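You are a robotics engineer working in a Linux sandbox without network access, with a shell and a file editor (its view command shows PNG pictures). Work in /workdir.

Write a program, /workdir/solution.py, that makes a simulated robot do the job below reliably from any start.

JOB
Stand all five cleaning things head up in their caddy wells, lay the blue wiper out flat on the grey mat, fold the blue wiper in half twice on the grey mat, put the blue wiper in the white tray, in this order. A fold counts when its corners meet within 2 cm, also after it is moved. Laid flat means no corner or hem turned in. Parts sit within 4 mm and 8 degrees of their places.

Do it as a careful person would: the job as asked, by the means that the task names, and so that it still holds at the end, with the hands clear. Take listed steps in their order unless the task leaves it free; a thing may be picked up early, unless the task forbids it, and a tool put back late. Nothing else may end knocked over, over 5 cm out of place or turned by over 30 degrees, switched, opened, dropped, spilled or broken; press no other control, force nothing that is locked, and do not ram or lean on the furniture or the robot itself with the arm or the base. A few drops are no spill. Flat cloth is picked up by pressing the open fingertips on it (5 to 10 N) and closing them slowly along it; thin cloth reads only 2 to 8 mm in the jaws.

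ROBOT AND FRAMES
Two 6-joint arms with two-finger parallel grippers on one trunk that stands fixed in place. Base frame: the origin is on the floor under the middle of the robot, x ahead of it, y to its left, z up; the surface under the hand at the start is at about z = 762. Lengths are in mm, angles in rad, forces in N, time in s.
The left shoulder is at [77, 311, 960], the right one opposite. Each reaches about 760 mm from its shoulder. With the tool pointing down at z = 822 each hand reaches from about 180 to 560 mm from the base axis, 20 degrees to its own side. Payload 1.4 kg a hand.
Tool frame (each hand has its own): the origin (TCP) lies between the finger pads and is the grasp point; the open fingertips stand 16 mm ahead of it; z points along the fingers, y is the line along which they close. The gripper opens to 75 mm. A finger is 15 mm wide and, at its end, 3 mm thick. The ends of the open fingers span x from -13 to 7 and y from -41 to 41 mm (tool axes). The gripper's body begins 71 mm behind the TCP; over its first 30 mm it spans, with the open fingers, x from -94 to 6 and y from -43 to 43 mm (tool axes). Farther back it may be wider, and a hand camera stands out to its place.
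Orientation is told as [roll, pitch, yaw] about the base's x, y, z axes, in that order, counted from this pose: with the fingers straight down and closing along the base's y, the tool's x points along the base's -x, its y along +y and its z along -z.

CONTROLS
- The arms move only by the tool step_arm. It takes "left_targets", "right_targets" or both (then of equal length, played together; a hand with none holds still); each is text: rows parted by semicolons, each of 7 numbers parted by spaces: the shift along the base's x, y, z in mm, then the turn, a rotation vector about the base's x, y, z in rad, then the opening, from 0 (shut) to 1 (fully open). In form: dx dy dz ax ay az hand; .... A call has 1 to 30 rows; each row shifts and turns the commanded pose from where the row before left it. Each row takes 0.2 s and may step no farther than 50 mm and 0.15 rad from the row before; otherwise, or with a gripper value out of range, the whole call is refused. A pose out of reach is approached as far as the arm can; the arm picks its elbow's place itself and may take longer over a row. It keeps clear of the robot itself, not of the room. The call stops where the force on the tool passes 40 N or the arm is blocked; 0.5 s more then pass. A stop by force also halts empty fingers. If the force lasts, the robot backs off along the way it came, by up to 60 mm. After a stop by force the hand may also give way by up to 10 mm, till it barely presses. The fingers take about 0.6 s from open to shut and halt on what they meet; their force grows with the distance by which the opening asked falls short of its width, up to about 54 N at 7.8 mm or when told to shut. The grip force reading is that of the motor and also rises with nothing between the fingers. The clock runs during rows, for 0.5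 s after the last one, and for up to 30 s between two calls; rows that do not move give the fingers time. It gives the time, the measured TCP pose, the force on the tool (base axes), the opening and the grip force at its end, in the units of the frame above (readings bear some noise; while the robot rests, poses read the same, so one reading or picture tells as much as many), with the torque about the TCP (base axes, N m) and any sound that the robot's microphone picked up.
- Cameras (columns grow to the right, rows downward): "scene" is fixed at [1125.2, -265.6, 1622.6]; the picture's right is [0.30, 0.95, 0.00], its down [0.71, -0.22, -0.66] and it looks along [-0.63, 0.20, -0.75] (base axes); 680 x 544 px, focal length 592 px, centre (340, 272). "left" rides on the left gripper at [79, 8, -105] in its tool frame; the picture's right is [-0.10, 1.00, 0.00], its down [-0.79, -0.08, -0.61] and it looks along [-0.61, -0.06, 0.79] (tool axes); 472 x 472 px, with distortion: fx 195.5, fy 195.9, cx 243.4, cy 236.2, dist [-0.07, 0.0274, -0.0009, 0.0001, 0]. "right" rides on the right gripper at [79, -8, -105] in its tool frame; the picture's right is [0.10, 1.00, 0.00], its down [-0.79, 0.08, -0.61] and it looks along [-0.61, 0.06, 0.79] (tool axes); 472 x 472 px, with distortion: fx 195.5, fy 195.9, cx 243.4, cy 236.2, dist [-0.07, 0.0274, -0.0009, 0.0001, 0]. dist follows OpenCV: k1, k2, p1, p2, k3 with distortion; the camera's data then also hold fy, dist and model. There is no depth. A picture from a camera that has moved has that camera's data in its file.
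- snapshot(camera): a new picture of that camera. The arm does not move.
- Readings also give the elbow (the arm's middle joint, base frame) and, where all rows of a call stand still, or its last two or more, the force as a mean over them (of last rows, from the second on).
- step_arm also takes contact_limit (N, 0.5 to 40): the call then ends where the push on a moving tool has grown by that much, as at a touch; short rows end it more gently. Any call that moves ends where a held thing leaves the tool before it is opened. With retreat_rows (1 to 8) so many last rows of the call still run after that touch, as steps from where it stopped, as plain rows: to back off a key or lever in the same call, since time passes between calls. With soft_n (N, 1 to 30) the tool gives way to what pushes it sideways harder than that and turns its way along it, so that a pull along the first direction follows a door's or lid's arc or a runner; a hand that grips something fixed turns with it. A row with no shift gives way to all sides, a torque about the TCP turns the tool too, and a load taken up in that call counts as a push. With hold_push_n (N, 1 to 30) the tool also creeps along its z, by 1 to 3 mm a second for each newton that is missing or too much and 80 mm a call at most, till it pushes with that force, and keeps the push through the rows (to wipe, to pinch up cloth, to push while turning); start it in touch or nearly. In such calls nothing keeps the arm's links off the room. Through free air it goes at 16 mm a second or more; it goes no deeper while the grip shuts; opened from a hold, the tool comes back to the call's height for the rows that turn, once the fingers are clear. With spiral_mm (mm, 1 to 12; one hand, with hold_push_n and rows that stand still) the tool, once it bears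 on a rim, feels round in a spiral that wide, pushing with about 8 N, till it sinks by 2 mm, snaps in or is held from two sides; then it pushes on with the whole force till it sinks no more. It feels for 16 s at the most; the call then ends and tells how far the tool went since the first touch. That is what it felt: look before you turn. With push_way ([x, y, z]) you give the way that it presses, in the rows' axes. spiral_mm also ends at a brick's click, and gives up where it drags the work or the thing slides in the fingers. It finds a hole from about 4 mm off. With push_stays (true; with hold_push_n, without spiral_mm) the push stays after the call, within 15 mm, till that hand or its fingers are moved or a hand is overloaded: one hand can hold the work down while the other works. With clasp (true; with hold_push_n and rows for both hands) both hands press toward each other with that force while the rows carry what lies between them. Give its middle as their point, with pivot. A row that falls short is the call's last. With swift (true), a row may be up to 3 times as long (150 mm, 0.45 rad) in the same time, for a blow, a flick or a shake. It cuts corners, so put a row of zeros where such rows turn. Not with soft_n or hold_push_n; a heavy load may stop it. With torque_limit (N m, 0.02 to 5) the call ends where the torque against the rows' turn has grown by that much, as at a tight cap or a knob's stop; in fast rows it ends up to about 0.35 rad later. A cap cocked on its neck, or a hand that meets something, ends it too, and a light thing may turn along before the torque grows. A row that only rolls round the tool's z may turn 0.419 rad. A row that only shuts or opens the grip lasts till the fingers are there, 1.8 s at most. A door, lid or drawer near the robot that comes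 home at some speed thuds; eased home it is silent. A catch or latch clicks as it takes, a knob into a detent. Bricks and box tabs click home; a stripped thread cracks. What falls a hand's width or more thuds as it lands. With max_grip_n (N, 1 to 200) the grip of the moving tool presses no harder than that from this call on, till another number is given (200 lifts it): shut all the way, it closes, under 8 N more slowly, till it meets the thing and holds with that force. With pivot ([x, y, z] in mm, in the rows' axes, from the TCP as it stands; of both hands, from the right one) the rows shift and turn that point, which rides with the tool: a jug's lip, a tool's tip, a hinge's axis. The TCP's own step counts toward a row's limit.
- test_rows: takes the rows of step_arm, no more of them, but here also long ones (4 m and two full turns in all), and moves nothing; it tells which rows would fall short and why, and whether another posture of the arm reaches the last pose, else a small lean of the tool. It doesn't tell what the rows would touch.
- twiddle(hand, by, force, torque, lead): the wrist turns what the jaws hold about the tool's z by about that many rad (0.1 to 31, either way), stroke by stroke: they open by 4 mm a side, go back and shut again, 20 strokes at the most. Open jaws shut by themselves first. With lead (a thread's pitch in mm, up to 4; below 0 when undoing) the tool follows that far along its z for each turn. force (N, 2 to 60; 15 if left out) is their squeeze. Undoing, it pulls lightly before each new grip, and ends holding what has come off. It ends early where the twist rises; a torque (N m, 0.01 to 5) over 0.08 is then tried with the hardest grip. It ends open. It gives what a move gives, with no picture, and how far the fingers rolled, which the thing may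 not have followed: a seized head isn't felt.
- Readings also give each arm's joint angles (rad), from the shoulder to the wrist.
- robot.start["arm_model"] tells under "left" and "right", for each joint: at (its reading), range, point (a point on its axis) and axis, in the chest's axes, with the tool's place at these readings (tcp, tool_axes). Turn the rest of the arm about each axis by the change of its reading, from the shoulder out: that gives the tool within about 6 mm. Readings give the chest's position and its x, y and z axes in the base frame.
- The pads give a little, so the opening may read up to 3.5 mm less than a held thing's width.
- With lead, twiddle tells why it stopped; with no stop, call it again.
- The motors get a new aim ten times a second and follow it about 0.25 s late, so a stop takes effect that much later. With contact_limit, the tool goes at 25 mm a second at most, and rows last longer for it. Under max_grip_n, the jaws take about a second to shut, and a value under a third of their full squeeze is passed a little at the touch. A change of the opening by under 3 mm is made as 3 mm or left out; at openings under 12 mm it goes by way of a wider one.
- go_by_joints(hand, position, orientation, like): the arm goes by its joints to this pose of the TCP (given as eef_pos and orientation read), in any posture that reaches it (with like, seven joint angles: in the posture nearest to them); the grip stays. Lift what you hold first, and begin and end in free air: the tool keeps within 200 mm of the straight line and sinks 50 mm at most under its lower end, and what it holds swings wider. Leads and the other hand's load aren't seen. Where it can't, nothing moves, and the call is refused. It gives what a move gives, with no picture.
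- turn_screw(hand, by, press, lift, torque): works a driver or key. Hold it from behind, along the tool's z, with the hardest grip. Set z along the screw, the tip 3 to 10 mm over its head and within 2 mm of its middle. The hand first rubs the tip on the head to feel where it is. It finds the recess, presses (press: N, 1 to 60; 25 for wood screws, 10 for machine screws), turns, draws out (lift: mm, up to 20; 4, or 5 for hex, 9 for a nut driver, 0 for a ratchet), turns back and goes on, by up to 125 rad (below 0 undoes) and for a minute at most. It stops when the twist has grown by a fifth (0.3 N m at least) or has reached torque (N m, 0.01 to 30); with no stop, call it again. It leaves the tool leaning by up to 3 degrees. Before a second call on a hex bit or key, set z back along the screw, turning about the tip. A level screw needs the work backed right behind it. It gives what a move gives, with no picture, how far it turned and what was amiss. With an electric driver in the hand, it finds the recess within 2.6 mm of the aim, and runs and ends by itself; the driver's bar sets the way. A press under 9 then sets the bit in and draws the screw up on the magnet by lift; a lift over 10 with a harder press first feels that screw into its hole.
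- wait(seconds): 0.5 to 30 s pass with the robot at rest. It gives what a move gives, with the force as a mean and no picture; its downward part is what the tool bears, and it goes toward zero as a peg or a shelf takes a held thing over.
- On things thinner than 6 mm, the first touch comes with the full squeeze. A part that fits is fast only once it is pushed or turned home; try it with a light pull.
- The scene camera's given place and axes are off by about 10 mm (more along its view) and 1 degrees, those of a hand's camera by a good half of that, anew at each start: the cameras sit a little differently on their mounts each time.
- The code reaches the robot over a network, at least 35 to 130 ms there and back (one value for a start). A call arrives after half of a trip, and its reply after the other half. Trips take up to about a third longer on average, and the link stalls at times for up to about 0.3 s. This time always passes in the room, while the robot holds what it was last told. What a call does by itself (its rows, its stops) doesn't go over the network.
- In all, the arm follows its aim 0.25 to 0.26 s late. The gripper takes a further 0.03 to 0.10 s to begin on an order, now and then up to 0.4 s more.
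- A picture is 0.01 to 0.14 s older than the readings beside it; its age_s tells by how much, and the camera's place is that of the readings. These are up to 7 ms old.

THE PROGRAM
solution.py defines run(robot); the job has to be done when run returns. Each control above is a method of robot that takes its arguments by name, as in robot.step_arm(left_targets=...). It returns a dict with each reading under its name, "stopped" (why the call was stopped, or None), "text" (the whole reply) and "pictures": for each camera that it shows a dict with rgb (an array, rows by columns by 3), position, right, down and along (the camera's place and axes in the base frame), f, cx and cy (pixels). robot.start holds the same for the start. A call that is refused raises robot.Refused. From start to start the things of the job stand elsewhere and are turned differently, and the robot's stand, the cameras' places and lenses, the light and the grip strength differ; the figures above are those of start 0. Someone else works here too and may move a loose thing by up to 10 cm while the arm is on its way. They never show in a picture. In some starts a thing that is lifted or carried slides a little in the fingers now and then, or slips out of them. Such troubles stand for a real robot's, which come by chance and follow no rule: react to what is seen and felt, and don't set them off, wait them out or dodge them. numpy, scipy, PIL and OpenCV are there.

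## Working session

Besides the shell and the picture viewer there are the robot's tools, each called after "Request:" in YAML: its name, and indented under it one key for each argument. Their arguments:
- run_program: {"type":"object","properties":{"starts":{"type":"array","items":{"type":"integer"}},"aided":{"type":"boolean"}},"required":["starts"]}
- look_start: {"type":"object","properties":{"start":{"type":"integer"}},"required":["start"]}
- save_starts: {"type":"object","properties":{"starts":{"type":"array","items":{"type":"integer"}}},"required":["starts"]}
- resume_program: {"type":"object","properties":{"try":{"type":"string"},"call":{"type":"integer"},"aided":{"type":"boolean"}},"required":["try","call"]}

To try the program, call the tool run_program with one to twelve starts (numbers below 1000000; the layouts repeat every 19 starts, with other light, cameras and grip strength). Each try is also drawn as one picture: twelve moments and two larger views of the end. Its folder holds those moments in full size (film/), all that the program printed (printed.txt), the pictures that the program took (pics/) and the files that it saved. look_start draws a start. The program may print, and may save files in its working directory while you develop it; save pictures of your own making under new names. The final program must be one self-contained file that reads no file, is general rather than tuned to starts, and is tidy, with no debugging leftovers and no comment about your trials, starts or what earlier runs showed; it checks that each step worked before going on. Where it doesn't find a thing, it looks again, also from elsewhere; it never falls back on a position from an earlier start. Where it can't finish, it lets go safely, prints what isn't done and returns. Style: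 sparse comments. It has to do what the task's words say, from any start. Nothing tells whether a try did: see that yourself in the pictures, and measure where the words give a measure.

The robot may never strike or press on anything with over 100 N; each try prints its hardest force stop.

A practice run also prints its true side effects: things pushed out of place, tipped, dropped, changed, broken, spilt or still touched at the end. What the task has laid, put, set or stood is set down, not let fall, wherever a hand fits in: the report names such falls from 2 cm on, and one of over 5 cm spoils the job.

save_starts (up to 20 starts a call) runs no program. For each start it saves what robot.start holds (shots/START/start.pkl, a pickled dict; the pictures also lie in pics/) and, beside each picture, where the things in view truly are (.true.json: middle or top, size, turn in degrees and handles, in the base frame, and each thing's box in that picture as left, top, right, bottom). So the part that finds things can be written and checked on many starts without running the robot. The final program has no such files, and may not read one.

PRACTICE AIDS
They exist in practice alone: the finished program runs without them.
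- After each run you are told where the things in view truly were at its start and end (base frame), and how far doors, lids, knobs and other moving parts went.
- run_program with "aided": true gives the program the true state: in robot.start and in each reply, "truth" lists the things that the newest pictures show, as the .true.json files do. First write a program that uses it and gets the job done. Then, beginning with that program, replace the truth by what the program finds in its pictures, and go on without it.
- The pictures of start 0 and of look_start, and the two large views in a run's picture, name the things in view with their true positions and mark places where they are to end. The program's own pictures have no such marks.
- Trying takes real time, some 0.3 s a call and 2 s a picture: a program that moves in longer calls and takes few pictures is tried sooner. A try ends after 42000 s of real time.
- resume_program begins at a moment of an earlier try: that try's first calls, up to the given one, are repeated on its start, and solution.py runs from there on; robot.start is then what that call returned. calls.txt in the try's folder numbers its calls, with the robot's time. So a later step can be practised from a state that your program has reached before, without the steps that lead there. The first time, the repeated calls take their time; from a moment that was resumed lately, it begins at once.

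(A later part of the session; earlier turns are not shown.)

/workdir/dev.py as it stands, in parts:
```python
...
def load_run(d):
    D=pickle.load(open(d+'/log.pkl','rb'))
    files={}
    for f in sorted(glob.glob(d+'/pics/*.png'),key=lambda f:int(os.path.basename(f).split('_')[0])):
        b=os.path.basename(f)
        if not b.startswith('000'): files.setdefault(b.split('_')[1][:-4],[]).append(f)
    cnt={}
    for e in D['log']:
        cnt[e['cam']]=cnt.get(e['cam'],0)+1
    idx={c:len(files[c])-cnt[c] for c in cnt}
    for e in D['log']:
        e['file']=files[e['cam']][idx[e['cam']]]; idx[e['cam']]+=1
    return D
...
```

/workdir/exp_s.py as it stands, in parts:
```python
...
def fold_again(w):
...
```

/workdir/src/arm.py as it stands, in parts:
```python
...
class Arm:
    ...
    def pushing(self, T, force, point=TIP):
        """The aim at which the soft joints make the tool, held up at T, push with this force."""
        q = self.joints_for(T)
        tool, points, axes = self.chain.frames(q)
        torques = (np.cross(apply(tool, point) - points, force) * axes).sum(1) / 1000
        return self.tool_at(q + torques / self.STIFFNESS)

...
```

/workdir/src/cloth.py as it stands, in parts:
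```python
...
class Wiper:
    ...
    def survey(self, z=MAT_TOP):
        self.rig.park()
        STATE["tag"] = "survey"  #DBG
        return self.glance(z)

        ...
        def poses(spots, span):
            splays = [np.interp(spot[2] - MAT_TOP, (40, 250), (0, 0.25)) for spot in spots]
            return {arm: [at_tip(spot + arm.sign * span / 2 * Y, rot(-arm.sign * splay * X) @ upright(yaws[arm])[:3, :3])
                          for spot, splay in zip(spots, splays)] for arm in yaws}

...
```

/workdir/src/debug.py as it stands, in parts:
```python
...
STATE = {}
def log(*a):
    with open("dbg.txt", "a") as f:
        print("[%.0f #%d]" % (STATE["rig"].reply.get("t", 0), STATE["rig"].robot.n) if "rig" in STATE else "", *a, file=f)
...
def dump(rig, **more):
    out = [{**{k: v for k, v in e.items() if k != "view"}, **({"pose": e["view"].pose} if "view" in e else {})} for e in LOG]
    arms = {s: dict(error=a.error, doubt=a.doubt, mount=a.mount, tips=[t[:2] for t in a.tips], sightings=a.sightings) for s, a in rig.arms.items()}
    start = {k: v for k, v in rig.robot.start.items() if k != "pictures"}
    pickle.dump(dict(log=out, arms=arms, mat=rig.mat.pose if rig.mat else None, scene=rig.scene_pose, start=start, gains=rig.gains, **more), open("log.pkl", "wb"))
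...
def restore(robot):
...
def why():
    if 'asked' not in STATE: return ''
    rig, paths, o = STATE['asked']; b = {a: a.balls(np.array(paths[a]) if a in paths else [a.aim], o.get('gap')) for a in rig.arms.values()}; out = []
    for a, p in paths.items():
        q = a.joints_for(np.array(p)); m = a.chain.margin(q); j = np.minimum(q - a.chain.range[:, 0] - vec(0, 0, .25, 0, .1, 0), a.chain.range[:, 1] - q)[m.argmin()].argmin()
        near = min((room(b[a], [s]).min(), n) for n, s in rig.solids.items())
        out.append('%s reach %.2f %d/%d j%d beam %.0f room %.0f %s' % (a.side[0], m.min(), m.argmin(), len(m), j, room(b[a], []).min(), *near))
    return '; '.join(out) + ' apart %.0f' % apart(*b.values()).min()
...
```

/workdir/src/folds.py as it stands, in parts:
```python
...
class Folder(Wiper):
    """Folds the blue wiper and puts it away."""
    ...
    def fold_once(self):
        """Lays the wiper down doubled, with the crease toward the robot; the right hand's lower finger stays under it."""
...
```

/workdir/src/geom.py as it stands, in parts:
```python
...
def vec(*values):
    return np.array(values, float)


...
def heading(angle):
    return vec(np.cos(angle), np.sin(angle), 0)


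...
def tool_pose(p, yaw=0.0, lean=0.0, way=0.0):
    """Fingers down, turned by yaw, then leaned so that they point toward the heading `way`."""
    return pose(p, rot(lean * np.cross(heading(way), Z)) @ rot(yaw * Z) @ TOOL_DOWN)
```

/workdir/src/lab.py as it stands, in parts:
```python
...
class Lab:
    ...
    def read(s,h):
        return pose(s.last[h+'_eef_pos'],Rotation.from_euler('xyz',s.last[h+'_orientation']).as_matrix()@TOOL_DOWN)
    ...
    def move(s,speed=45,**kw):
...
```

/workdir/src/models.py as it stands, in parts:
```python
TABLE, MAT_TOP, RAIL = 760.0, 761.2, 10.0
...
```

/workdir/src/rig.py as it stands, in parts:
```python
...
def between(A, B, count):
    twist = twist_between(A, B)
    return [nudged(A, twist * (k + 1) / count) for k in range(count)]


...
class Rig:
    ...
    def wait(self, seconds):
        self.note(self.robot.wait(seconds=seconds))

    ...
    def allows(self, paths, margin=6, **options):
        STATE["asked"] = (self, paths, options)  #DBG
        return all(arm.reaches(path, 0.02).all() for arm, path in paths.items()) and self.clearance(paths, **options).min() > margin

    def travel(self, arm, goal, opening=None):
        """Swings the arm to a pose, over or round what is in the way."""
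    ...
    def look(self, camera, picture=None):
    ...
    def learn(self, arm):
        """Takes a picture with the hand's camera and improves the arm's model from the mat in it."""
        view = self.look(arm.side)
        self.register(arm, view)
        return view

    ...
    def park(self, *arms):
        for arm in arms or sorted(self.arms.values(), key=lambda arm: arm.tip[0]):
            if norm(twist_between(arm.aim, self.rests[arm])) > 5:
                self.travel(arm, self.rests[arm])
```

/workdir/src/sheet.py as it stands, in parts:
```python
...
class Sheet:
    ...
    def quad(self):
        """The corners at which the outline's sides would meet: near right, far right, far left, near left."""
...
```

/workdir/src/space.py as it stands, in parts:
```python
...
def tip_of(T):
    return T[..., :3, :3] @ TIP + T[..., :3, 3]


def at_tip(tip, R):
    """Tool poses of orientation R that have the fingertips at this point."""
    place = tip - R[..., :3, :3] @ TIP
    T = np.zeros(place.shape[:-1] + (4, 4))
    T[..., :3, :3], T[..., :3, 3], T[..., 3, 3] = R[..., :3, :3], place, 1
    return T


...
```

```bash
cd /workdir && python3 - <<'E'
s=open('dev.py').read()
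s=s.replace("    idx={c:len(files[c])-cnt[c] for c in cnt}\n","    if not files: return D\n    idx={c:len(files[c])-cnt[c] for c in cnt}\n")
open('dev.py','w').write(s)
E
python3 t_2.py 117 2>&1 | cut -c1-200; cat lt.py | head -20; python3 lt.py 117 | cut -c1-200
```

```text
78 637 f1 ( -3,  6) (  5, -5) len 288 moved ( -2,  2) clamp (-57, 19) tip (-66,-30) z21 held (-18,-52) z37 end ( -6,-12) (-11,-25) max 37
79 394 f1 (  2,  3) (  2, -1) len 288 moved ( -6, -0) clamp (-58, 29) tip (-73,-18) z28 held ( -8,-24) z51 end ( -3,  9) (  0,  0) max 12
79 577 f1 (  5,  3) (  2, -3) len 290 moved ( 16,  8) clamp (-74, 21) tip (-66,-32) z21 held ( 12,-23) z36 end ( 14, -5) ( -3,  2) max 18
79 844 f1 (  3, -5) ( -4, -7) len 289 moved ( -3,  1) clamp (-56, 25) tip (-65,-24) z19 held ( -5,-36) z34 end ( -3,  6) (  4,  6) max 13
80 370 f1 (  6,  5) ( -0, -1) len 288 moved ( -2,  2) clamp (-57, 27) tip (-67,-25) z18 held (-31,-46) z41 end ( -1, 15) (  1,  3) max 17
81 374 f1 (  6,  9) (  3, 41) len 269 moved ( -4,  0) clamp (-56, 24) tip (-64,-23) z17 held ( -4,-33) z36 end (  1,  2) (  2, -2) max 17
82 427 f1 (  8, -0) (  2, -3) len 288 moved ( -1,  4) clamp (-57, 21) tip (-65,-34) z23 held ( -9,-38) z40 end ( -7, -4) (  7,  4) max 12
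82 592 f1 (  5, -2) (  4,  1) len 286 moved ( -6, -0) clamp (-52, 24) tip (-63,-30) z18 held ( -6,-41) z40 end ( -5, -3) (  2,  9) max 16
84 457 f1 (  1,  2) (  1, -2) len 292 moved ( 36, 17) clamp (-99, 13) tip (-54,-45) z23 held (  2,-30) z2 end ( 11,-30) (-61,-53) max 81
84 583 f1 (  1,  6) ( 18,  4) len 293 moved ( 16,  8) clamp (-75, 21) tip (-65,-31) z20 held (-36,-33) z4 end (-31,-30) (-36,-54) max 80
84 760 f1 (  2,  7) (  2,  7) len 293 moved ( 14,  5) clamp (-72, 23) tip (-59,-39) z24 held ( 12,-20) z41 end ( 11, 10) ( -2,  0) max 19
86 306 f1 (  5, -6) ( -9,  5) len 291 moved ( -4,  1) clamp (-56, 27) tip (-59,-37) z22 held (  1,-50) z42 end (  5, -1) (  3,  9) max 11
86 457 f1 ( -7, -0) (  0,  4) len 291 moved ( -3,  0) clamp (-58, 30) tip (-69,-32) z16 held ( -9,-46) z41 end ( -7,  8) ( -1, -5) max 14
86 612 f1 (  5, -2) (  3,  1) len 290 moved ( -4,  1) clamp (-58, 22) tip (-71,-30) z16 held ( -7,-36) z31 end ( -8,  2) (  3,  6) max 11
88 723 f1 (  9, -2) (  3, -3) len 290 moved (  0,  1) clamp (-60, 26) tip (-67,-30) z22 held ( -3,-34) z46 end ( -1,  9) ( 10,  7) max 14
89 668 f1 (-13, -9) (  2, -8) len 278 moved (  0,  1) clamp (-64, 17) tip (-71,-36) z19 held (-12,-35) z33 end (-15, 11) ( -2, -5) max 20
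91 305 f1 (  9,  2) (  2, -1) len 290 moved ( -4,  0) clamp (-55, 23) tip (-66,-25) z21 held ( -7,-30) z42 end ( -4,  4) (  6,  0) max 9
import sys,re,glob
# lt.py NNN : compact log of the things step
def things(d):
    n=int(d.split('start')[1]); o=[f'{n}(L{n%19}):']
    for l in open(d+'/dbg.txt'):
        m=re.match(r'\[(\d+) #(\d+)\] (.*)',l)
        if not m: o.append(l.strip()[:110]); continue
        t,c,s=m.groups(); w=s.split(); nums=lambda k=0:[float(x) for x in re.findall(r'\[([^\]]*)\]',s)[k].split()]; R=lambda k=0:str([round(v) for v in nums(k)]).replace(' ','')
        if w[0]=='MOVE': o.append('|%s %s%s'%(c,w[2][:3],'' if w[3]=='True' else '>'+w[10])+(' b'+w[7]+' c'+w[5] if float(w[5])>4 else ''))
        elif w[0] in('at','rim') and max(map(abs,nums()))>3: o.append(w[0]+R())
        elif w[0]=='in' and nums()[2]>-6: o.append('x')
        elif w[0]=='stood': o.append('stood'+R())
        elif w[0]=='WIGGLE': o.append('W%.0f'%float(w[1]))
        elif w[0]=='home' and 24>abs(nums()[2])>3.5: o.append('home%.0f'%nums()[2])
        elif w[0]=='sight1': o.append('slid'+R(-1))
        elif w[0]=='caddy' and 'NONE' not in s and s.endswith(']') and max(map(abs,nums(-1)))>6: o.append('cad'+R(-1))
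        elif w[0] in('confirm','locate','caddy') and len(w)>4 and (float(w[2][1:])<.3 or float(w[4][1:])<.3 or 'LOST' in s or w[0]!='caddy' and 'tilt' in s and max(map(abs,nums()))>6): o.append('(#%s %s)'%(c,' '.join(w[:5])+(R() if '[' in s else '')+' LOST'*('LOST' in s)))
        elif w[0]=='stopped': o.append('#%s stop:%s'%(c,s.split(':',1)[-1][:60]))
        elif w[0] in('TROUBLE','LAST'): o.append('#%s !%s'%(c,s[8:] if re.search('room|way|reach|RESORT',s.split(' l reach')[0].split(' r reach')[0]) else s[8:].split(' l reach')[0]))
        elif w[0]=='LEFT': o.append('t%s %s'%(t,s))
77(L1): |63 dis |86 tub cad[-7,-8,2] |109 bot |132 pen>-0 stood[0,0,0] |164 pen (#168 confirm pen s0.36 f58 u0.70[-53,-58,0]) cad[-2,3,6] home-11 |187 bru (#219 locate pen s0.15 f18 u0.24[-58,4,36] LO
78(L2): |63 bot rim[3,0,2] |86 bru |109 pen |132 tub |155 dis rim[-2,0,-5] t304 LEFT [] seats ok
79(L3): |63 bot |86 bru |109 pen |132 tub |155 dis t294 LEFT [] seats ok
80(L4): |63 dis |86 bot x |117 tub |140 pen>-0 b1.5 c4.6 stood[0,0,0] |172 pen at[0,-1,4] rim[3,1,-9] x x |215 bru t442 LEFT [] seats ok
81(L5): |63 dis (#65 confirm dis s0.56 f56 u0.63[6,0,1]) (#67 confirm dis s0.42 f86 u0.65[6,0,1]) |86 tub rim[3,1,6] |109 bot x |140 pen rim[1,0,-11] x |173 bru t359 LEFT [] seats ok
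82(L6): |63 bot |86 bru |109 pen b1.3 c5.7 #112 stop: the arm would meet the robot's body; short by 11.0 mm and 0 #114 stop: the arm would meet the robot's body; short by 5.0 mm and 0. #114 !the left 
84(L8): |63 pen>0 stood[0,0,0] |95 pen |118 tub |141 dis |164 bot rim[2,-1,5] x rim[3,1,6] |195 bru t349 LEFT [] seats ok
86(L10): |63 dis rim[1,0,4] |86 tub cad[-6,0,1] W14 home12 |112 pen |135 bot rim[1,1,4] |158 bru t329 LEFT [] seats ok
88(L12): |63 dis |86 bot |109 bru b0.9 c4.3 x rim[0,-1,-9] x #143 !the hand can't bring the board brush to its place stood[0,0,0] home5 |168 pen>-0 b1.5 c6.6 stood[0,0,0] |200 pen at[0,0,5] |223 tub |
89(L13): |63 tub rim[3,0,4] |86 dis rim[3,0,3] |109 bot |132 pen |155 bru t314 LEFT [] seats ok
91(L15): |63 dis |86 tub rim[2,0,3] |109 bot rim[2,1,4] |132 pen |155 bru t323 LEFT [] seats ok
94(L18): |60 bot |83 bru>1 b1.2 c5.6 stood[1,1,0] |115 bru |138 pen>-0 b1.5 c4.9 (#142 confirm pen s0.89 f132 u0.90[0,3,8]) stood[0,0,0] home6 |170 pen |193 tub W4 |217 dis t411 LEFT [] seats ok
```

```bash
cd /workdir
ls runs/117_start84/*.pkl; grep -E '^ *(4[01][0-9]|42[0-9])\b' runs/117_start84/calls.txt | cut -c1-100 | head -5; cat src/rig.py
```

```text
runs/117_start84/cp_0054_cal.pkl
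runs/117_start84/cp_0063_found.pkl
runs/117_start84/cp_0086_stowed.pkl
runs/117_start84/cp_0095_found.pkl
runs/117_start84/cp_0118_stowed.pkl
runs/117_start84/cp_0141_stowed.pkl
runs/117_start84/cp_0164_stowed.pkl
runs/117_start84/cp_0195_stowed.pkl
runs/117_start84/cp_0218_stowed.pkl
runs/117_start84/cp_0227_found.pkl
runs/117_start84/cp_0227_stage0.pkl
runs/117_start84/cp_0229_spread.pkl
runs/117_start84/cp_0274_spread.pkl
runs/117_start84/cp_0319_spread.pkl
runs/117_start84/cp_0383_spread.pkl
runs/117_start84/cp_0411_spread.pkl
runs/117_start84/cp_0419_stage1.pkl
runs/117_start84/cp_0445_stage2.pkl
runs/117_start84/cp_0467_stage0.pkl
runs/117_start84/cp_0469_spread.pkl
runs/117_start84/cp_0512_spread.pkl
runs/117_start84/cp_0539_spread.pkl
runs/117_start84/cp_0547_stage1.pkl
runs/117_start84/cp_0572_stage2.pkl
runs/117_start84/cp_0593_stage3.pkl
runs/117_start84/cp_0621_stage0.pkl
runs/117_start84/cp_0623_spread.pkl
runs/117_start84/cp_0684_spread.pkl
runs/117_start84/cp_0712_spread.pkl
runs/117_start84/cp_0720_stage1.pkl
runs/117_start84/cp_0747_stage2.pkl
runs/117_start84/cp_0770_stage0.pkl
runs/117_start84/cp_0772_spread.pkl
runs/117_start84/log.pkl
400 660.9 s step_arm
401 661.0 s snapshot
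402 667.6 s step_arm
403 669.8 s step_arm
404 669.8 s snapshot
class Trouble(Exception):
    """Something that the current step can't cope with."""


def between(A, B, count):
    twist = twist_between(A, B)
    return [nudged(A, twist * (k + 1) / count) for k in range(count)]


def steps_for(A, B, speed):
    twist = twist_between(A, B)
    return max(1, int(np.ceil(max(norm(twist[:3]) / speed, norm(twist[3:]) * 335 / speed))))


def find_square(view, colour, half, z):
    """Pose of the level rectangle of this colour that stands out best from the table."""
    cell, best = 6.0, (-1.0, None)
    ticks = np.arange(-150, 151) * cell
    for yaw in np.radians(np.arange(-45, 45, 5)):
        frame = pose((450, 0, z), rot(yaw * Z))
        points = apply(frame, np.stack(np.meshgrid(ticks, ticks, [0], indexing="ij"), -1)[:, :, 0])
        own, table = (view.evidence(points, name)[0] for name in (colour, "table"))
        inner, outer = (tuple(np.round(2 * (np.array(half)[::-1] + more) / cell).astype(int) | 1) for more in (-3, 20))
        total = lambda image, size: cv2.boxFilter(image, -1, size, normalize=False, borderType=cv2.BORDER_CONSTANT)
        ring = (total(table - own, outer) - total(table - own, inner)) / (np.prod(outer) - np.prod(inner))
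        score = (total(own - table, inner) / np.prod(inner) + ring) / 2
        at = np.unravel_index(score.argmax(), score.shape)
        if score[at] > best[0]:
            best = (float(score[at]), pose(points[at], frame[:3, :3]))
    return best[1]


def rest_pose(arm, eye):
    """The pose beside the robot in which the arm hides the least of the table from this eye."""
    sights = unit(np.array(list(itertools.product(range(250, 701, 50), range(-300, 251, 50), [TABLE]))) - eye)
    poses = [tool_pose(level(arm.chain.base) + reach * heading(way) + 1010 * Z, way - 0.1 * arm.sign, 0.15, way)
             for reach, way in zip((232, 232, 380, 380), arm.sign * vec(0.6, 1.0, 1.4, 1.8))]
    centres, radii = arm.balls(poses)
    hides = np.linalg.norm(np.cross((centres - eye)[:, :, None], sights), axis=-1) < radii[:, None] + 15
    return poses[hides.any(1).sum(1).argmin()]


class Rig:
    """The robot: motion in true poses, and pictures with true camera poses."""

    def __init__(self, robot):
        self.robot = robot
        self.arms = {side: Arm(robot.start, side) for side in SIDES}
        self.left, self.right = self.arms["left"], self.arms["right"]
        self.gains = {camera: vec(1.06, 1, 1) for camera in ("scene", *SIDES)}
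        self.rests = {arm: rest_pose(arm, vec(*robot.start["pictures"]["scene"]["position"])) for arm in self.arms.values()}
        self.scene_pose = self.mat = None
        self.solids = {}
        self.reply = robot.start

    def other(self, arm):
        return self.right if arm is self.left else self.left

    def note(self, reply):
        self.reply = reply
        for arm in self.arms.values():
            arm.take(reply)

    def wait(self, seconds):
        self.note(self.robot.wait(seconds=seconds))

    def play(self, paths, openings=None, **options):
        """Plays one row for each true pose; False if the robot stopped or fell short."""
        count = max(len(path) for path in paths.values())
        commands, grips = {}, {}
        for arm, path in paths.items():
            path = np.array(list(path) + [path[-1]] * (count - len(path)))
            joints = arm.joints_for(path)
            if (arm.chain.margin(joints) < min(-0.03, arm.chain.margin(arm.joints) - 0.03)).any():
                raise Trouble(f"a move lies beyond the {arm.side} arm's reach")
            commands[arm] = arm.chain.forward(joints)
            grips[arm] = np.broadcast_to((openings or {}).get(arm, arm.opening), count)
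        rows = {arm: [] for arm in paths}
        for k in range(count):
            before = {arm: commands[arm][k - 1] if k else arm.command for arm in paths}
            parts = max(steps_for(before[arm], commands[arm][k], 147 if options.get("swift") else 49) for arm in paths)
            for arm in paths:
                twist = twist_between(before[arm], commands[arm][k]) / parts
                twist[np.abs(twist) < vec(*[0.02] * 3, *[1e-4] * 3)] = 0
                rows[arm] += [np.r_[twist, grips[arm][k]]] * parts
        for first in range(0, len(rows[arm]), 30):
            batch = {arm: rows[arm][first:first + 30] for arm in paths}
            text = {arm.side + "_targets": ";".join(" ".join(f"{v:.5f}" for v in row) for row in batch[arm]) for arm in paths}
            self.note(self.robot.step_arm(**text, **options))
            stopped = self.reply["stopped"] or any("out of reach" in key for key in self.reply)
            for arm in paths:
                arm.opening = batch[arm][-1][6]
                for row in batch[arm]:
                    arm.command = nudged(arm.command, row[:6])
                trace(self, arm, batch[arm], options)  #DBG
                if stopped or "hold_push_n" in options or "soft_n" in options:
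                    arm.command = arm.reading
                if stopped and np.ptp(grips[arm]):
                    arm.opening = min(1.0, arm.gap / 75)
            if stopped:
                log("stopped", self.reply["stopped"], [self.reply[key] for key in self.reply if "out of reach" in key])  #DBG
                return False
        return True

    def plan(self, goals, speed=40, starts=None):
        """Straight moves, together, through one pose or a list of poses for each arm."""
        stops = {arm: [starts[arm] if starts else arm.aim, *np.reshape(goal, (-1, 4, 4))] for arm, goal in goals.items()}
        paths = {arm: [] for arm in goals}
        for k in range(1, len(next(iter(stops.values())))):
            count = max(steps_for(way[k - 1], way[k], speed) for way in stops.values())
            for arm, way in stops.items():
                paths[arm] += between(way[k - 1], way[k], count)
        return paths

    def move(self, goals, speed=40, openings=None, **options):
        return self.play(self.plan(goals, speed), openings, **options)

    def clearance(self, paths, gap=None, skip=()):
        """For each row, the least distance of the moving arms from the things, the trunk and each other."""
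        solids = [body for name, body in self.solids.items() if name not in skip]
        balls = {arm: arm.balls(paths[arm], gap) if arm in paths else arm.balls([arm.aim]) for arm in self.arms.values()}
        return np.min([apart(*balls.values()) - 10] + [room(balls[arm], solids) for arm in paths], 0)

    def allows(self, paths, margin=6, **options):
        STATE["asked"] = (self, paths, options)  #DBG
        return all(arm.reaches(path, 0.02).all() for arm, path in paths.items()) and self.clearance(paths, **options).min() > margin

    def travel(self, arm, goal, opening=None):
        """Swings the arm to a pose, over or round what is in the way."""
        if arm.tip[2] < TABLE + 35:
            self.play({arm: leaned(arm, between(arm.aim, shifted(arm.aim, 60 * Z), 3))})
        start, gap = arm.aim, max(arm.gap, 75 * (opening or 0))
        lowest = lambda path: np.min((lambda centres, radii: centres[..., 2] - radii)(*arm.balls(path, gap)), -1)
        floor = min(TABLE + 80, lowest([start, goal]).min() - 3)
        ends = self.clearance({arm: [start, goal]}, gap)
        if ends[1] < -4:
            raise Trouble(f"there is no room for the {arm.side} arm")
        raised = lambda T, z, aside=0: leaned(arm, shifted(T, vec(0, aside * arm.sign, max(0, z - T[2, 3]))))[0]
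        ways = [[]] + [[raised(start, z, aside), raised(goal, z, aside)] for aside in (0, 70) for z in (860, 920, 980, 1040)]
        ways += [[raised(start, z), self.rests[arm], raised(goal, z)] for z in (920, 1020)]
        for margin in (min(25, ends.min() - 3), min(8, ends.min() - 5)):
            for way in ways:
                stops = [start, *way, goal]
                path = np.concatenate([self.joint_path(arm, a, b) for a, b in zip(stops, stops[1:])])
                if self.allows({arm: path}, margin, gap=gap) and lowest(path).min() > floor:
                    if self.play({arm: path}, None if opening is None else {arm: opening}):
                        return
                    raise Trouble(f"the {arm.side} arm was stopped on its way")
        raise Trouble(f"there is no free way for the {arm.side} arm")

    def settle(self, goals, within=1.2, tries=3):
        """Aims beyond the goals by what the joints' friction holds the tools back."""
        for _ in range(tries):
            misses = {arm: level(tip_of(goal) - arm.tip) for arm, goal in goals.items()}
            aims = {arm: [shifted(arm.aim, miss)] for arm, miss in misses.items() if within < norm(miss) < 15}
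            if not aims:
                break
            self.play(aims)

    def joint_path(self, arm, start, goal, speed=42):
        first, last = arm.joints_for(np.array([start, goal]))
        rough = arm.tool_at(np.linspace(first, last, 7))
        count = max(steps_for(a, b, speed / 6) for a, b in zip(rough, rough[1:]))
        return arm.tool_at(np.linspace(first, last, count + 1)[1:])

    def grip(self, openings, rows=1, **options):
        still = {arm: [arm.aim] * rows for arm in openings}
        ramps = {arm: np.linspace(arm.opening, value, rows + 1)[1:] for arm, value in openings.items()}
        return self.play(still, ramps, **options)

    def look(self, camera, picture=None):
        picture = picture or self.robot.snapshot(camera=camera)["pictures"][camera]
        view = View(picture, self.gains[camera])
        view.name = camera
        if camera in self.arms:
            arm = self.arms[camera]
            view.pose = arm.pose @ arm.true_mount()
            for corners in (PALM, finger_corners(arm.gap, -1), finger_corners(arm.gap, 1)):
                view.cover(apply(arm.pose, corners))
        elif self.scene_pose is not None:
            view.pose = self.scene_pose
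        for arm in self.arms.values():
            if arm.side != camera and self.scene_pose is not None:
                view.cover_balls(*arm.balls(arm.pose))
        record(self, view, picture)  #DBG
        return view

    def balance(self, view):
        ticks = np.linspace(-0.9, 0.9, 25)
        points = apply(self.mat.pose, np.stack(np.meshgrid(*np.outer(MAT_HALF, ticks), [0]), -1).reshape(-1, 3))
        pixels = view.project(points)
        colours = view.sample(pixels[view.shows(pixels)])
        colours = colours[likeness(colours, "white") > 0.1]
        if len(colours) > 40:
            grey = np.median(colours, 0)
            self.gains[view.name] = self.gains[view.name] * (140 if view.name == "scene" else grey[1]) / grey

    def find_mat(self):
        """Finds the mat, which then is the landmark for all cameras."""
        view = self.look("scene")
        self.mat = Body(MAT, find_square(view, "white", MAT_HALF, MAT_TOP))
        self.balance(view)
        view, fits = self.look("scene"), []
        for shift in (0, 35 * X, -35 * X, 35 * Y, -35 * Y):
            mat = Body(MAT, shifted(self.mat.pose, shift), spread_of((15, 15, 0.01), (0.001, 0.001, 4)))
            view.pose, view.spread = view.told, spread_of(10, 0.7)
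            align([view], [mat], (14, 8, 4, 2, 2))
            fits.append((mat.share, mat.pose, view.pose))
            if mat.share > 0.75:
                break
        share, self.mat.pose, place = max(fits, key=lambda fit: fit[0])
        log("mat share %.2f" % share, len(fits))  #DBG
        self.scene_pose = place if share > 0.5 else None
        return share > 0.5

    def learn(self, arm):
        """Takes a picture with the hand's camera and improves the arm's model from the mat in it."""
        view = self.look(arm.side)
        self.register(arm, view)
        return view

    def register(self, arm, view):
        told, spread, wide = view.pose, arm.camera_spread(arm.joints), spread_of(25, 4)
        doubt = np.sqrt(np.diag(spread))
        starts = [(told, spread, 4 + 3 * doubt[:3].max() + 630 * doubt[3:].max()), (told, wide, 28)]
        if not arm.sightings:
            starts += [(shifted(told, self.mat.pose[:3, 3] - find_square(view, "white", MAT_HALF, MAT_TOP)[:3, 3]), wide, 40)]
        found = share = 0
        for view.pose, view.spread, reach in starts:
            align([view], [self.mat], [r for r in (40, 28, 18, 12, 8, 5) if r <= reach] + [3, 2, 2])
            if self.mat.found > 1.12 * found:
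                found, share, best = self.mat.found, self.mat.share, (view.pose, view.info)
            if share > 0.88:
                break
        view.pose, view.spread = told, None
        log("register", arm.side, "found %.0f share %.2f" % (found, share), found and twist_between(told, best[0]) * vec(1, 1, 1, 57.3, 57.3, 57.3))  #DBG
        if found < 50 or share < 0.5:
            return False
        view.pose, view.info = best
        if not self.left.sightings + self.right.sightings:
            # The hand knows its place better than the scene camera knows the mat's.
            shift = level((arm.reading - view.pose @ inv(arm.mount))[:3, 3])
            view.pose, self.mat.pose, self.scene_pose = (shifted(T, shift) for T in (view.pose, self.mat.pose, self.scene_pose))
        arm.add_sighting(view, arm.joints)
        arm.calibrate()
        return True

    def calibrate(self, arm):
        """Shows the mat to the hand's camera from several postures."""
        centre, side = self.mat.pose[:3, 3], arm.sign
        looks = [(-20, 20, 235, 0.0, 0.15, 0.0), (10, 110, 200, -0.9, 0.3, -0.6), (30, -40, 180, 0.7, 0.35, 0.0),
                 (110, 90, 190, -1.5, 0.55, 0.0), (-70, 120, 170, -0.5, 0.5, -1.6), (-60, 10, 240, 0.2, 0.55, 0.2),
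                 (-40, 170, 230, -1.3, 0.3, 1.0), (230, 30, 155, -0.3, 0.45, -0.3)]
        for x, y, z, yaw, lean, way in looks:
            place = centre + vec(x, y * side, z)
            place[0] = max(place[0], 350)
            for back in range(0, 300, 15):
                goal = tool_pose(place - back * unit((place - arm.chain.base) * vec(1, 1, 0)), yaw * side, lean, way * side)
                if arm.reaches(goal, 0.08):
                    self.play({arm: self.joint_path(arm, arm.aim, goal)}, {arm: 1.0})
                    self.wait(0.5)
                    view = self.look(arm.side)
                    if self.register(arm, view):
                        if len(arm.sightings) == 1:
                            self.balance(view)
                        arm.add_fingertips(view)
                    break
        if len(arm.sightings) < 3:
            raise Trouble(f"the {arm.side} hand's camera could not be calibrated on the mat")
        arm.calibrate()

    def park(self, *arms):
        for arm in arms or sorted(self.arms.values(), key=lambda arm: arm.tip[0]):
            if norm(twist_between(arm.aim, self.rests[arm])) > 5:
                self.travel(arm, self.rests[arm])
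```

```bash
cd /workdir && cat src/arm.py src/space.py; cat build.py
```

```text
FINGERTIP, TIP = vec(5.1, 39.1, 16.0), vec(2, 0, 15)
# A finger is a triangular plate. Along the tool's z: its far edge and its half thickness.
FINGER = [(13.5, -9, 2), (8, -13, 2.5), (1, -19, 3.2), (-7, -26, 4.2), (-16, -35, 5.6), (-27, -48, 7.7),
          (-40, -66, 10.2), (-58, -94, 13.5)]
PALM = np.array(list(itertools.product((-95, -18), (-50, 50), (-62, -230))), float)


def hand_balls(gap):
    """Balls (x, y, z, radius) that fill the hand, in the tool frame."""
    balls = [(x, way * (gap / 2 + r), z, r) for z, edge, r in FINGER for way in (-1, 1)
             for x in np.linspace(edge + r, 7 - r, 5)]
    balls += [(x, y, -87, 18) for x in (-82, -57, -32, -8) for y in (-28, 0, 28)]
    balls += [(-44, 0, z, 31) for z in (-110, -140, -170, -200)]
    return np.array(balls + [(5, 0, -123, 7), (25, 0, -123, 7), (45, 0, -123, 7), (81, 0, -121, 23)], float)


def finger_corners(gap, way):
    """Corners of a solid a little larger than one finger, in the tool frame."""
    sections = [(17.5, -6, 2)] + FINGER
    return np.array([(x, way * (gap / 2 + y), z) for z, edge, r in sections for x in (edge - 1, 9) for y in (-2, 2 * r + 2)])


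class Arm:
    """One arm, with a model of how its true pose departs from the readings, learned from its camera."""

    # Joint offsets, base shift and turn, camera shift and turn, sag, play.
    USUAL = np.r_[np.zeros(10), np.radians(-0.6), np.zeros(7), np.radians([0.05, 0.08, 0.4, 0.21, 0.17])]
    DOUBT = np.r_[np.radians([0.5, 0.5, 0.8, 4, 3, 4]), 18, 10, 4, np.radians([0.25, 0.6, 1.2]),
                  4, 4, 9, np.radians([0.45] * 3), np.radians([0.03, 0.06, 0.2, 0.15, 0.12])]
    STIFFNESS = vec(80, 80, 80, 10, 10, 10)

    def __init__(self, start, side):
        self.side, self.sign = side, 1 if side == "left" else -1
        self.chain = Chain(start, side)
        self.error, self.doubt = self.USUAL.copy(), np.diag(self.DOUBT ** 2)
        self.sightings, self.tips = [], []
        self.opening, self.load = 1.0, np.zeros((0, 4))
        self.take(start)
        self.command = self.reading
        self.mount = inv(self.reading) @ View(start["pictures"][side]).told
        self.calibrate()

    def take(self, reply):
        get = lambda key: np.array(reply[f"{self.side}_{key}"], float)
        self.reading = pose(get("eef_pos"), Rotation.from_euler("xyz", get("orientation")).as_matrix() @ TOOL_DOWN)
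        self.joints = self.chain.inverse(self.reading)
        self.force, self.gap, self.squeeze = get("contact_force"), float(get("finger_gap")), float(get("finger_force"))

    def slack(self, q, error):
        loads = self.chain.loads(q)
        slack = error[:6] + loads * np.r_[0, error[18:21], 0, 0]
        return slack + np.tanh(loads * 10) * np.r_[0, 0, 0, error[21:23], 0]

    def footing(self, error):
        return nudged(pose(self.chain.base), error[6:12]) @ pose(-self.chain.base)

    def tool_at(self, q, error=None):
        error = self.error if error is None else error
        return self.footing(error) @ self.chain.forward(q + self.slack(q, error))

    def true_mount(self, error=None):
        return self.mount @ nudged(np.eye(4), (self.error if error is None else error)[12:18])

    def joints_for(self, T):
        q = self.chain.inverse(inv(self.footing(self.error)) @ T)
        return q - self.slack(q - self.slack(q, self.error), self.error)

    def pushing(self, T, force, point=TIP):
        """The aim at which the soft joints make the tool, held up at T, push with this force."""
        q = self.joints_for(T)
        tool, points, axes = self.chain.frames(q)
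        torques = (np.cross(apply(tool, point) - points, force) * axes).sum(1) / 1000
        return self.tool_at(q + torques / self.STIFFNESS)

    def reaches(self, T, margin=0.04):
        return self.chain.margin(self.joints_for(np.asarray(T))) > margin

    def balls(self, T, gap=None):
        """Centres and radii of balls that fill the load, the hand and the arm at tool poses T."""
        hand = np.r_[self.load, hand_balls(self.gap if gap is None else gap)]
        T = np.asarray(T)
        points = self.chain.frames(self.joints_for(T))[1]
        links = [points[..., j, :] * (1 - f) + points[..., j + 1, :] * f for j in (1, 2) for f in (0.2, 0.4, 0.6, 0.8, 1)]
        links = np.stack(links + [points[..., 4, :], points[..., 0, :]], -2) + self.error[6:9]
        centres = hand[:, :3] @ np.swapaxes(T[..., :3, :3], -1, -2) + T[..., None, :3, 3]
        return np.concatenate([centres, links], -2), np.r_[hand[:, 3], [44] * 10, 60, 50]

    @property
    def pose(self):
        return self.tool_at(self.joints)

    @property
    def aim(self):
        return self.tool_at(self.chain.inverse(self.command))

    @property
    def tip(self):
        return apply(self.pose, TIP)

    def camera_spread(self, q):
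        camera = lambda error: self.tool_at(q, error) @ self.true_mount(error)
        now = camera(self.error)
        J = np.array([twist_between(now, camera(self.error + step)) for step in np.diag(self.DOUBT) * 0.01]).T
        J /= self.DOUBT * 0.01
        return J @ self.doubt @ J.T + spread_of(0.7, 0.15)

    def add_sighting(self, view, q):
        noise = spread_of(0.4, 0.1)
        values, vectors = np.linalg.eigh(view.info @ np.linalg.inv(np.eye(6) + noise @ view.info))
        self.sightings.append((q, view.pose, (vectors * np.sqrt(np.maximum(values, 0))).T))

    def add_fingertips(self, view):
        """Measures the points of the open fingers where they stand against the mat."""
        for way in (-1, 1):
            point = FINGERTIP * vec(1, way, 1)
            u, v = np.round(view.pixels(apply(inv(self.true_mount()), point))).astype(int)
            patch = view.image[v - 24:v + 25, u - 22:u + 23].mean(2)
            dark = cv2.resize(patch, None, fx=4, fy=4, interpolation=cv2.INTER_CUBIC) < 0.68 * np.median(patch[:8])
            labels = ndimage.label(dark)[0]
            dark &= labels == np.bincount(labels[-1], dark[-1]).argmax()
            rows = np.flatnonzero(dark.any(1))
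            if len(rows) and 8 < rows[0] < 170 and np.median(view.map("mat")[v - 24:v + 4, u - 22:u + 23]) > 0.7:
                columns = np.nonzero(dark[rows[0]:rows[0] + 8])[1]
                if np.ptp(columns) < 32 and not dark[:rows[0] + 12, [0, -1]].any():
                    apex = (vec(columns.mean(), rows[0] - 0.5) + 0.5) / 4 - 0.5 + (u - 22, v - 24)
                    self.tips.append((point, apex, view.pixels))

    def calibrate(self):
        # In the middle of its field the grasp point is read nearly right, however the hand is tilted.
        middle = tool_pose((400, 280 * self.sign, 850))
        blank = (self.chain.inverse(middle), np.eye(4), np.zeros((6, 6)))
        q, seen, roots = (np.array(column) for column in zip(blank, *self.sightings))
        near = lambda apex, reach: sum(norm(apex - tip[1]) < reach for tip in self.tips)
        agreeing = [tip for tip in self.tips if 2 * near(tip[1], 2) > near(tip[1], 55)]

        def misses(scaled):
            error = self.USUAL + scaled * self.DOUBT
            mount, tools = self.true_mount(error), self.tool_at(q, error)
            cameras = tools @ mount
            turn = Rotation.from_matrix(cameras[:, :3, :3] @ seen[:, :3, :3].transpose(0, 2, 1)).as_rotvec()
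            twist = np.c_[cameras[:, :3, 3] - seen[:, :3, 3], turn]
            tips = [(pixels(apply(inv(mount), point)) - apex) / 0.6 for point, apex, pixels in agreeing]
            return np.r_[(roots @ twist[..., None]).ravel(), np.ravel(tips), (tools[0] - middle)[:3, 3] / 6, scaled]

        first = (self.error - self.USUAL) / self.DOUBT
        fit = optimize.least_squares(misses, first, loss="soft_l1", f_scale=2.5, max_nfev=15)
        self.error = self.USUAL + fit.x * self.DOUBT
        self.doubt = np.linalg.inv(fit.jac.T @ fit.jac + 0.1 * np.eye(len(first))) * np.outer(self.DOUBT, self.DOUBT)
def apart(first, second):
    """Least distance between two arms' balls, for each of their poses."""
    (a, ra), (b, rb) = ((centres[..., radii > 3.5, :], radii[radii > 3.5]) for centres, radii in (first, second))
    squares = (a ** 2).sum(-1)[..., None] + (b ** 2).sum(-1)[..., None, :] - 2 * a @ np.swapaxes(b, -1, -2)
    return (np.sqrt(np.maximum(squares, 0)) - ra[:, None] - rb).min((-1, -2))


def nearness(balls, solid):
    centres, radii = balls
    near = np.linalg.norm(centres - solid.pose[:3, 3], axis=-1) < radii + solid.shape.length + solid.shape.radius + 40
    gap = np.full(near.shape, 200.0)
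    gap[near] = solid.gap(centres[near])
    return (gap - radii).min(-1)


def room(balls, solids):
    """Least distance of the balls from the robot's trunk and these bodies, for each pose."""
    centres, radii = balls
    gaps = [(BEAM.gap(centres[..., :-12, :]) - radii[:-12]).min(-1) - 8, BEAM.gap(centres[..., -13, :]) - 48]
    return np.min(gaps + [nearness(balls, solid) for solid in solids], 0)


def level(v):
    return np.asarray(v) * vec(1, 1, 0)


def tip_of(T):
    return T[..., :3, :3] @ TIP + T[..., :3, 3]


def at_tip(tip, R):
    """Tool poses of orientation R that have the fingertips at this point."""
    place = tip - R[..., :3, :3] @ TIP
    T = np.zeros(place.shape[:-1] + (4, 4))
    T[..., :3, :3], T[..., :3, 3], T[..., 3, 3] = R[..., :3, :3], place, 1
    return T


def leaned(arm, path, square=False, margin=0.1):
    """The poses, leaned outward no more than the arm's reach asks; if square, only about the line of the fingertips."""
    path = np.reshape(path, (-1, 4, 4))
    tips = tip_of(path)
    axes = -path[:, :3, 1] if square else np.cross(unit(level(tips - arm.chain.base)), Z)

    def by(leans):
        turned = Rotation.from_rotvec((axes * leans[..., None]).reshape(-1, 3)).as_matrix()
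        return at_tip(tips, turned.reshape(leans.shape + (3, 3)) @ path[:, :3, :3])

    leans = np.arange(0, 1.5, 0.05)
    margins = arm.chain.margin(arm.joints_for(by(np.tile(leans[:, None], len(path)))))
    least = leans[(np.minimum(margins, margin) - leans[:, None] * 1e-3).argmax(0)]
    if len(path) > 2:
        least[:-1] = ndimage.uniform_filter1d(ndimage.maximum_filter1d(least, 3), 3)[:-1]
    return by(least)
import sys,re,base64,zlib,glob
# build.py main.py [final | checkpoint-file]: concatenates the parts
parts=open('/workdir/parts.txt').read().split()
final=len(sys.argv)>2 and sys.argv[2]=='final'
txt=[open(f'/workdir/src/{p}.py').read().rstrip('\n') for p in parts if not(final and p=='debug')]+[open(sys.argv[1]).read().rstrip('\n')]
s='\n\n\n'.join(txt)+'\n'
if final: s=''.join(l for l in s.splitlines(True) if '#DBG' not in l)
elif len(sys.argv)>2:
    fs=[sorted(glob.glob(g))[-1] for g in sys.argv[2:]]; print('resume from',fs)
    s=s.replace('RESUME = None','RESUME = %r'%[base64.b64encode(zlib.compress(open(f,'rb').read())) for f in fs])
open('/workdir/solution.py','w').write(s); compile(s,'solution.py','exec')
```

```bash
cd /workdir && cat src/exp_z.py | head -40; grep -n "def tool_pose" -A8 src/geom.py; cat cv.py; cat src/cam.py
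```

```text
def run(robot):
    rig, more = restore(robot); w = Folder(rig); arm = rig.right
    sheet = w.survey(MAT_TOP + 4)
    near_right, far_right, far_left, near_left = sheet.quad()
    frame = frame_at(near_right, far_left + near_left - far_right - near_right)
    course = 1.0
    way = [frame @ blade((72 + (y - 75) * 0.3, y, z), course, 0.39, 66) for y, z in ((-24, 2), (-12, 2), (3, 6), (13, 16), (22, 24), (16, 10), (12, 2), (35, 2), (78, 2))]
    rig.travel(arm, shifted(way[0], 50 * Z), 66 / 75)
    lag = w.lower({arm: way[0]})[arm]
    STATE["tag"] = "under"
    for k, T in enumerate(way[:-1]):
        rig.move({arm: shifted(arm.pushing(T, -1.2 * Z), lag)}, 7)
        if k > 1: rig.look("right"); rig.look("scene"); log("NOTE", arm.tip - tip_of(T), arm.force)
    w.slide(way[-1:], lag)
    w.carry({arm: [frame @ blade((72, y, 35), course, 0, 0, 0.5) for y in (60, -20)]}, 16)
    STATE["tag"] = "under"; rig.look("scene"); pairs(w, 2)
    dump(rig)
78:def tool_pose(p, yaw=0.0, lean=0.0, way=0.0):
79-    """Fingers down, turned by yaw, then leaned so that they point toward the heading `way`."""
80-    return pose(p, rot(lean * np.cross(heading(way), Z)) @ rot(yaw * Z) @ TOOL_DOWN)
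# cv.py ncols size run_start:lo-hi[/tag,tag] ... : upright crops of hand views / scene crops round the cloth, with true corners
exec(open('dev.py').read())
nc,S=int(sys.argv[1]),int(sys.argv[2]); ims=[]
for a in sys.argv[3:]:
    a,_,tags=a.partition('/'); r,rg=a.split(':'); r=r.replace('_','_start'); D=load_run('runs/'+r)
    rgs=[list(map(int,x.split('-'))) for x in rg.split(',')]
    for e in D['log']:
        if not any(x[0]<=e['n']<=x[-1] for x in rgs) or tags and e['tag'] not in tags.split(','): continue
        v=view_of(e); t=tdict(e['truth'] or []).get('blue wiper'); im=np.clip(v.raw*v.image.mean((0,1))/v.raw.mean((0,1))*1.15,0,255).astype(np.uint8)
        c=fixed_of(D,np.array(t['own_corners'])) if t else np.zeros((0,3)); px=v.project(c)
        if e['cam']=='scene':
            m=ndimage.label(v.map('wiper')>.6)[0]; m=m==1+np.bincount(m.ravel())[1:].argmax(); ys,xs=np.nonzero(m)
            h=max(np.ptp(xs),np.ptp(ys))//2+14; o=vec((xs.min()+xs.max())//2-h,(ys.min()+ys.max())//2-h); w=2*h
        else:
            w=int(os.environ.get('W',260)); o=vec(243-w//2,215-w*.6)
        s=S/w; A=np.array([[s,0,-o[0]*s],[0,s,-o[1]*s]])
        if e['cam']!='scene': A=np.array([[-1,0,S],[0,-1,S]])@np.r_[A,[[0,0,1]]]
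        im=cv2.warpAffine(im,A,(S,S),flags=cv2.INTER_CUBIC)
        for k,p in enumerate(px): dots(im,A@np.r_[p,1],[(255,0,0),(0,255,0),(255,255,0),(255,0,255)][k],r=2)
        text(im,f"{r[9:]} #{e['n']} {e['tag']}"); ims.append(im)
save('a',grid(ims,nc))
# Ranges of log(red / green), log(blue / green) and brightness, where the mat reads (140, 140, 140).
COLOURS = {
    "mat": ((-0.08, 0.10), (-0.07, 0.07), (80, 215)),
    "table": ((-1.6, -0.13), (-0.25, 0.03), (12, 170)),
    "wiper": ((-0.85, -0.15), (0.14, 0.50), (28, 255)),
    "slate": ((-0.22, 0.00), (0.10, 0.32), (50, 215)),
    "white": ((-0.13, 0.12), (-0.10, 0.08), (70, 260)),
    "tray": ((-0.06, 0.12), (-0.09, 0.06), (95, 260)),
    "frosted": ((-0.15, 0.15), (-0.10, 0.08), (45, 220)),
    "black": ((-0.10, 0.25), (-0.08, 0.22), (5, 95)),
    "green": ((-1.8, -0.35), (-0.9, -0.33), (25, 170)),
    "orange": ((0.25, 1.3), (-1.9, -0.35), (55, 260)),
    "yellow": ((-0.03, 0.20), (-2.2, -0.50), (70, 260)),
    "blue": ((-2.6, -0.45), (0.28, 1.0), (35, 260)),
    "bristle": ((0.08, 0.28), (-0.50, -0.16), (50, 235)),
}


def likeness(rgb, colour):
    red, green, blue = (rgb[..., k] + 6.0 for k in range(3))
    value = np.maximum(np.maximum(red, green), blue) - 6.0
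    soft = 0.035 + 1.2 / green
    (r0, r1), (b0, b1), (v0, v1) = COLOURS[colour]
    r, b = np.log(red / green), np.log(blue / green)
    out = (np.maximum(np.maximum(r0 - r, r - r1), 0) ** 2 + np.maximum(np.maximum(b0 - b, b - b1), 0) ** 2) / soft ** 2
    out += (np.maximum(v0 - value, 0) / (0.15 * v0)) ** 2 + (np.maximum(value - v1, 0) / (0.1 * v1)) ** 2
    return np.exp(-0.5 * out)


class View:
    """A colour-balanced picture with its lens and the camera's pose."""

    def __init__(self, picture, gain=(1.06, 1.0, 1.0)):
        self.raw = np.asarray(picture["rgb"])
        self.height, self.width = self.raw.shape[:2]
        axes = np.array([picture[k] for k in ("right", "down", "along")], float).T
        self.told = pose(picture["position"], Rotation.from_matrix(axes).as_matrix())
        self.pose, self.spread = self.told, None
        self.focal = vec(picture["f"], picture.get("fy", picture["f"]))
        self.centre = vec(picture["cx"], picture["cy"]) - 0.5
        self.dist = np.array(picture.get("dist", [0] * 5), float)
        self.image = cv2.GaussianBlur(self.raw.astype(np.float32), (0, 0), 0.6) * np.float32(gain)
        self.covered = np.zeros((self.height, self.width), np.float32)
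        self.maps = {}

    @property
    def eye(self):
        return self.pose[:3, 3]

    def distort(self, x, y):
        k1, k2, p1, p2, k3 = self.dist
        r2 = np.minimum(x * x + y * y, 5.0)
        gain = 1 + r2 * (k1 + r2 * (k2 + r2 * k3))
        return (x * gain + 2 * p1 * x * y + p2 * (r2 + 2 * x * x),
                y * gain + p1 * (r2 + 2 * y * y) + 2 * p2 * x * y)

    def pixels(self, local):
        depth = np.maximum(local[..., 2], 0.01)
        bent = self.distort(local[..., 0] / depth, local[..., 1] / depth)
        return np.stack(bent, -1) * self.focal + self.centre

    def project(self, points):
        return self.pixels(apply(inv(self.pose), points))

    def rays(self, pixels):
        seen = (np.asarray(pixels, float) - self.centre) / self.focal
        flat = seen.copy()
        for _ in range(12):
            flat += 0.8 * (seen - np.stack(self.distort(flat[..., 0], flat[..., 1]), -1))
        return unit(np.concatenate([flat, np.ones_like(flat[..., :1])], -1)) @ self.pose[:3, :3].T

    def on_level(self, pixels, z):
        rays = self.rays(pixels)
        return self.eye + rays * (z - self.eye[2]) / np.minimum(rays[..., 2:], -1e-3)

    def sample(self, pixels, image=None):
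        image = self.image if image is None else image
        shape = np.shape(pixels)[:-1]
        flat = np.clip(np.reshape(pixels, (-1, 2)), -10, 2000)
        padded = np.zeros(((len(flat) // 512 + 1) * 512, 2), np.float32)
        padded[:len(flat)] = flat
        got = cv2.remap(image, padded.reshape(-1, 512, 2), None, cv2.INTER_LINEAR, borderMode=cv2.BORDER_REPLICATE)
        return got.reshape(len(padded), -1)[:len(flat)].reshape(shape + image.shape[2:])

    def shows(self, pixels, border=3):
        inside = ((pixels[..., 0] > border) & (pixels[..., 0] < self.width - 1 - border)
                  & (pixels[..., 1] > border) & (pixels[..., 1] < self.height - 1 - border))
        return inside & (self.sample(pixels, self.covered) < 0.5)

    def map(self, colour):
        if colour not in self.maps:
            self.maps[colour] = likeness(self.image, colour).astype(np.float32)
        return self.maps[colour]

    def evidence(self, points, colour):
        """How much the picture shows this colour at these places, and which of them it shows at all."""
        pixels = self.project(points)
        shown = self.shows(pixels)
        return self.sample(pixels, self.map(colour)) * shown, shown

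    def cover(self, corners):
        """Marks what a convex solid with these corners hides."""
        local = apply(inv(self.pose), corners)
        pairs = np.triu_indices(len(local), 1)
        local = np.concatenate([local[pairs[0]] * f + local[pairs[1]] * (1 - f) for f in np.linspace(0, 1, 5)])
        local = local[local[:, 2] > 0.3 * np.linalg.norm(local, axis=1)]
        if len(local) > 2:
            hull = cv2.convexHull(np.round(self.pixels(local)).astype(np.int32))
            cv2.fillConvexPoly(self.covered, hull, 1.0)

    def cover_balls(self, centres, radii):
        for local, radius in zip(apply(inv(self.pose), centres), radii):
            if local[2] > 0.3 * norm(local):
                size = self.focal[0] * (radius + 6) * norm(local) / local[2] ** 2
                cv2.circle(self.covered, tuple(int(round(v)) for v in self.pixels(local)), int(size) + 1, 1.0, -1)
```

```bash
cd /workdir && cat > src/exp_v.py <<'E'
def peers(w, point, tag, arm):
    rig = w.rig
    for way, lean, ahead, z in ((0.2, 0.6, 45, 35), (-0.8, 0.6, 45, 35), (-1.57, 0.0, -10, 30), (-1.57, 0.7, 45, 35), (-2.2, 0.0, -20, 30), (-2.1, 0.5, 35, 35)):
        T = at_tip(vec(*point[:2], MAT_TOP + z) + ahead * heading(way), tool_pose((0, 0, 0), way, lean, way)[:3, :3])
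        try:
            if not rig.allows({arm: [T]}, 8, gap=75): log("NOTE no", way, lean, why()); continue
            rig.travel(arm, T, 1.0); rig.wait(0.5); STATE["tag"] = tag; rig.learn(arm); log("NOTE peer", way, lean)
        except Trouble as t: log("NOTE no", way, lean, t)
    rig.park(arm)


def run(robot):
    rig, more = restore(robot); w = Folder(rig); arm = rig.right
    try:
        w.survey()
        w.fold_once()
        peers(w, w.sheet.quad()[2], "peer1", rig.left)
        slide = w.slide
        def slow(poses, lag=0 * Z):
            for T in [poses[0], poses[1], *between(poses[1], poses[2], 3)]:
                rig.move({arm: arm.pushing(T, -1.2 * Z)}, 7); STATE["tag"] = "plough"; rig.look("right"); log("NOTE", arm.tip - tip_of(T), arm.force)
            slide(poses[-1:], lag)
        w.slide = slow
        with suppress(Trouble):
            w.fold_again()
        rig.park()
        peers(w, w.sheet.quad()[2], "peer2", rig.left)
    except Exception: import traceback; log(traceback.format_exc()[-700:])
    dump(rig)
E
python3 build.py src/exp_v.py runs/117_start84/cp_0419_stage1.pkl
```

```text
resume from ['runs/117_start84/cp_0419_stage1.pkl']
```

Request:
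resume_program:
  try: "117_start84"
  call: 419
  aided: true

```text
start 84: the program ran to its end; ended at 859 s after 105 calls; force stops 0; side effects: none; picture: runs/118_start84/film.png
truly, at the start (base frame, mm): cleaning caddy middle [611.0, 398.0, 778.0], turned -58.0 degrees; alcohol dispenser middle [416.0, 303.0, 806.0], turned -81.0 degrees; swab tube middle [417.0, 563.0, 803.0], turned -175.0 degrees; flux pen middle [265.0, 374.0, 767.0], turned 3.0 degrees; board brush middle [339.0, 380.0, 776.0], turned 4.0 degrees; cleaning gel bottle middle [345.0, 492.0, 804.0], turned 33.0 degrees; blue wiper middle [346.0, -326.0, 778.0], its own corners [[289.0, -260.0, 761.0], [323.0, -385.0, 763.0], [345.0, -394.0, 788.0], [391.0, -211.0, 761.0]], 28% lying open; grey mat top [455.0, 50.0, 762.0], turned -90.0 degrees; wiper tray top [631.0, -288.0, 764.0], turned -89.0 degrees
truly, at the end (base frame, mm): cleaning caddy middle [610.0, 397.0, 778.0], turned -58.0 degrees; alcohol dispenser middle [569.0, 462.0, 812.0], turned -109.0 degrees; swab tube middle [598.0, 417.0, 809.0], turned 172.0 degrees; flux pen middle [618.0, 386.0, 826.0], turned 44.0 degrees; board brush middle [636.0, 357.0, 830.0], turned 122.0 degrees; cleaning gel bottle middle [656.0, 325.0, 810.0], turned 5.0 degrees; blue wiper middle [430.0, 118.0, 765.0], its own corners [[492.0, 199.0, 763.0], [494.0, 186.0, 763.0], [496.0, 185.0, 763.0], [491.0, 201.0, 763.0]], 27% lying open; grey mat top [455.0, 50.0, 762.0], turned -90.0 degrees; wiper tray top [631.0, -288.0, 764.0], turned -89.0 degrees
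```

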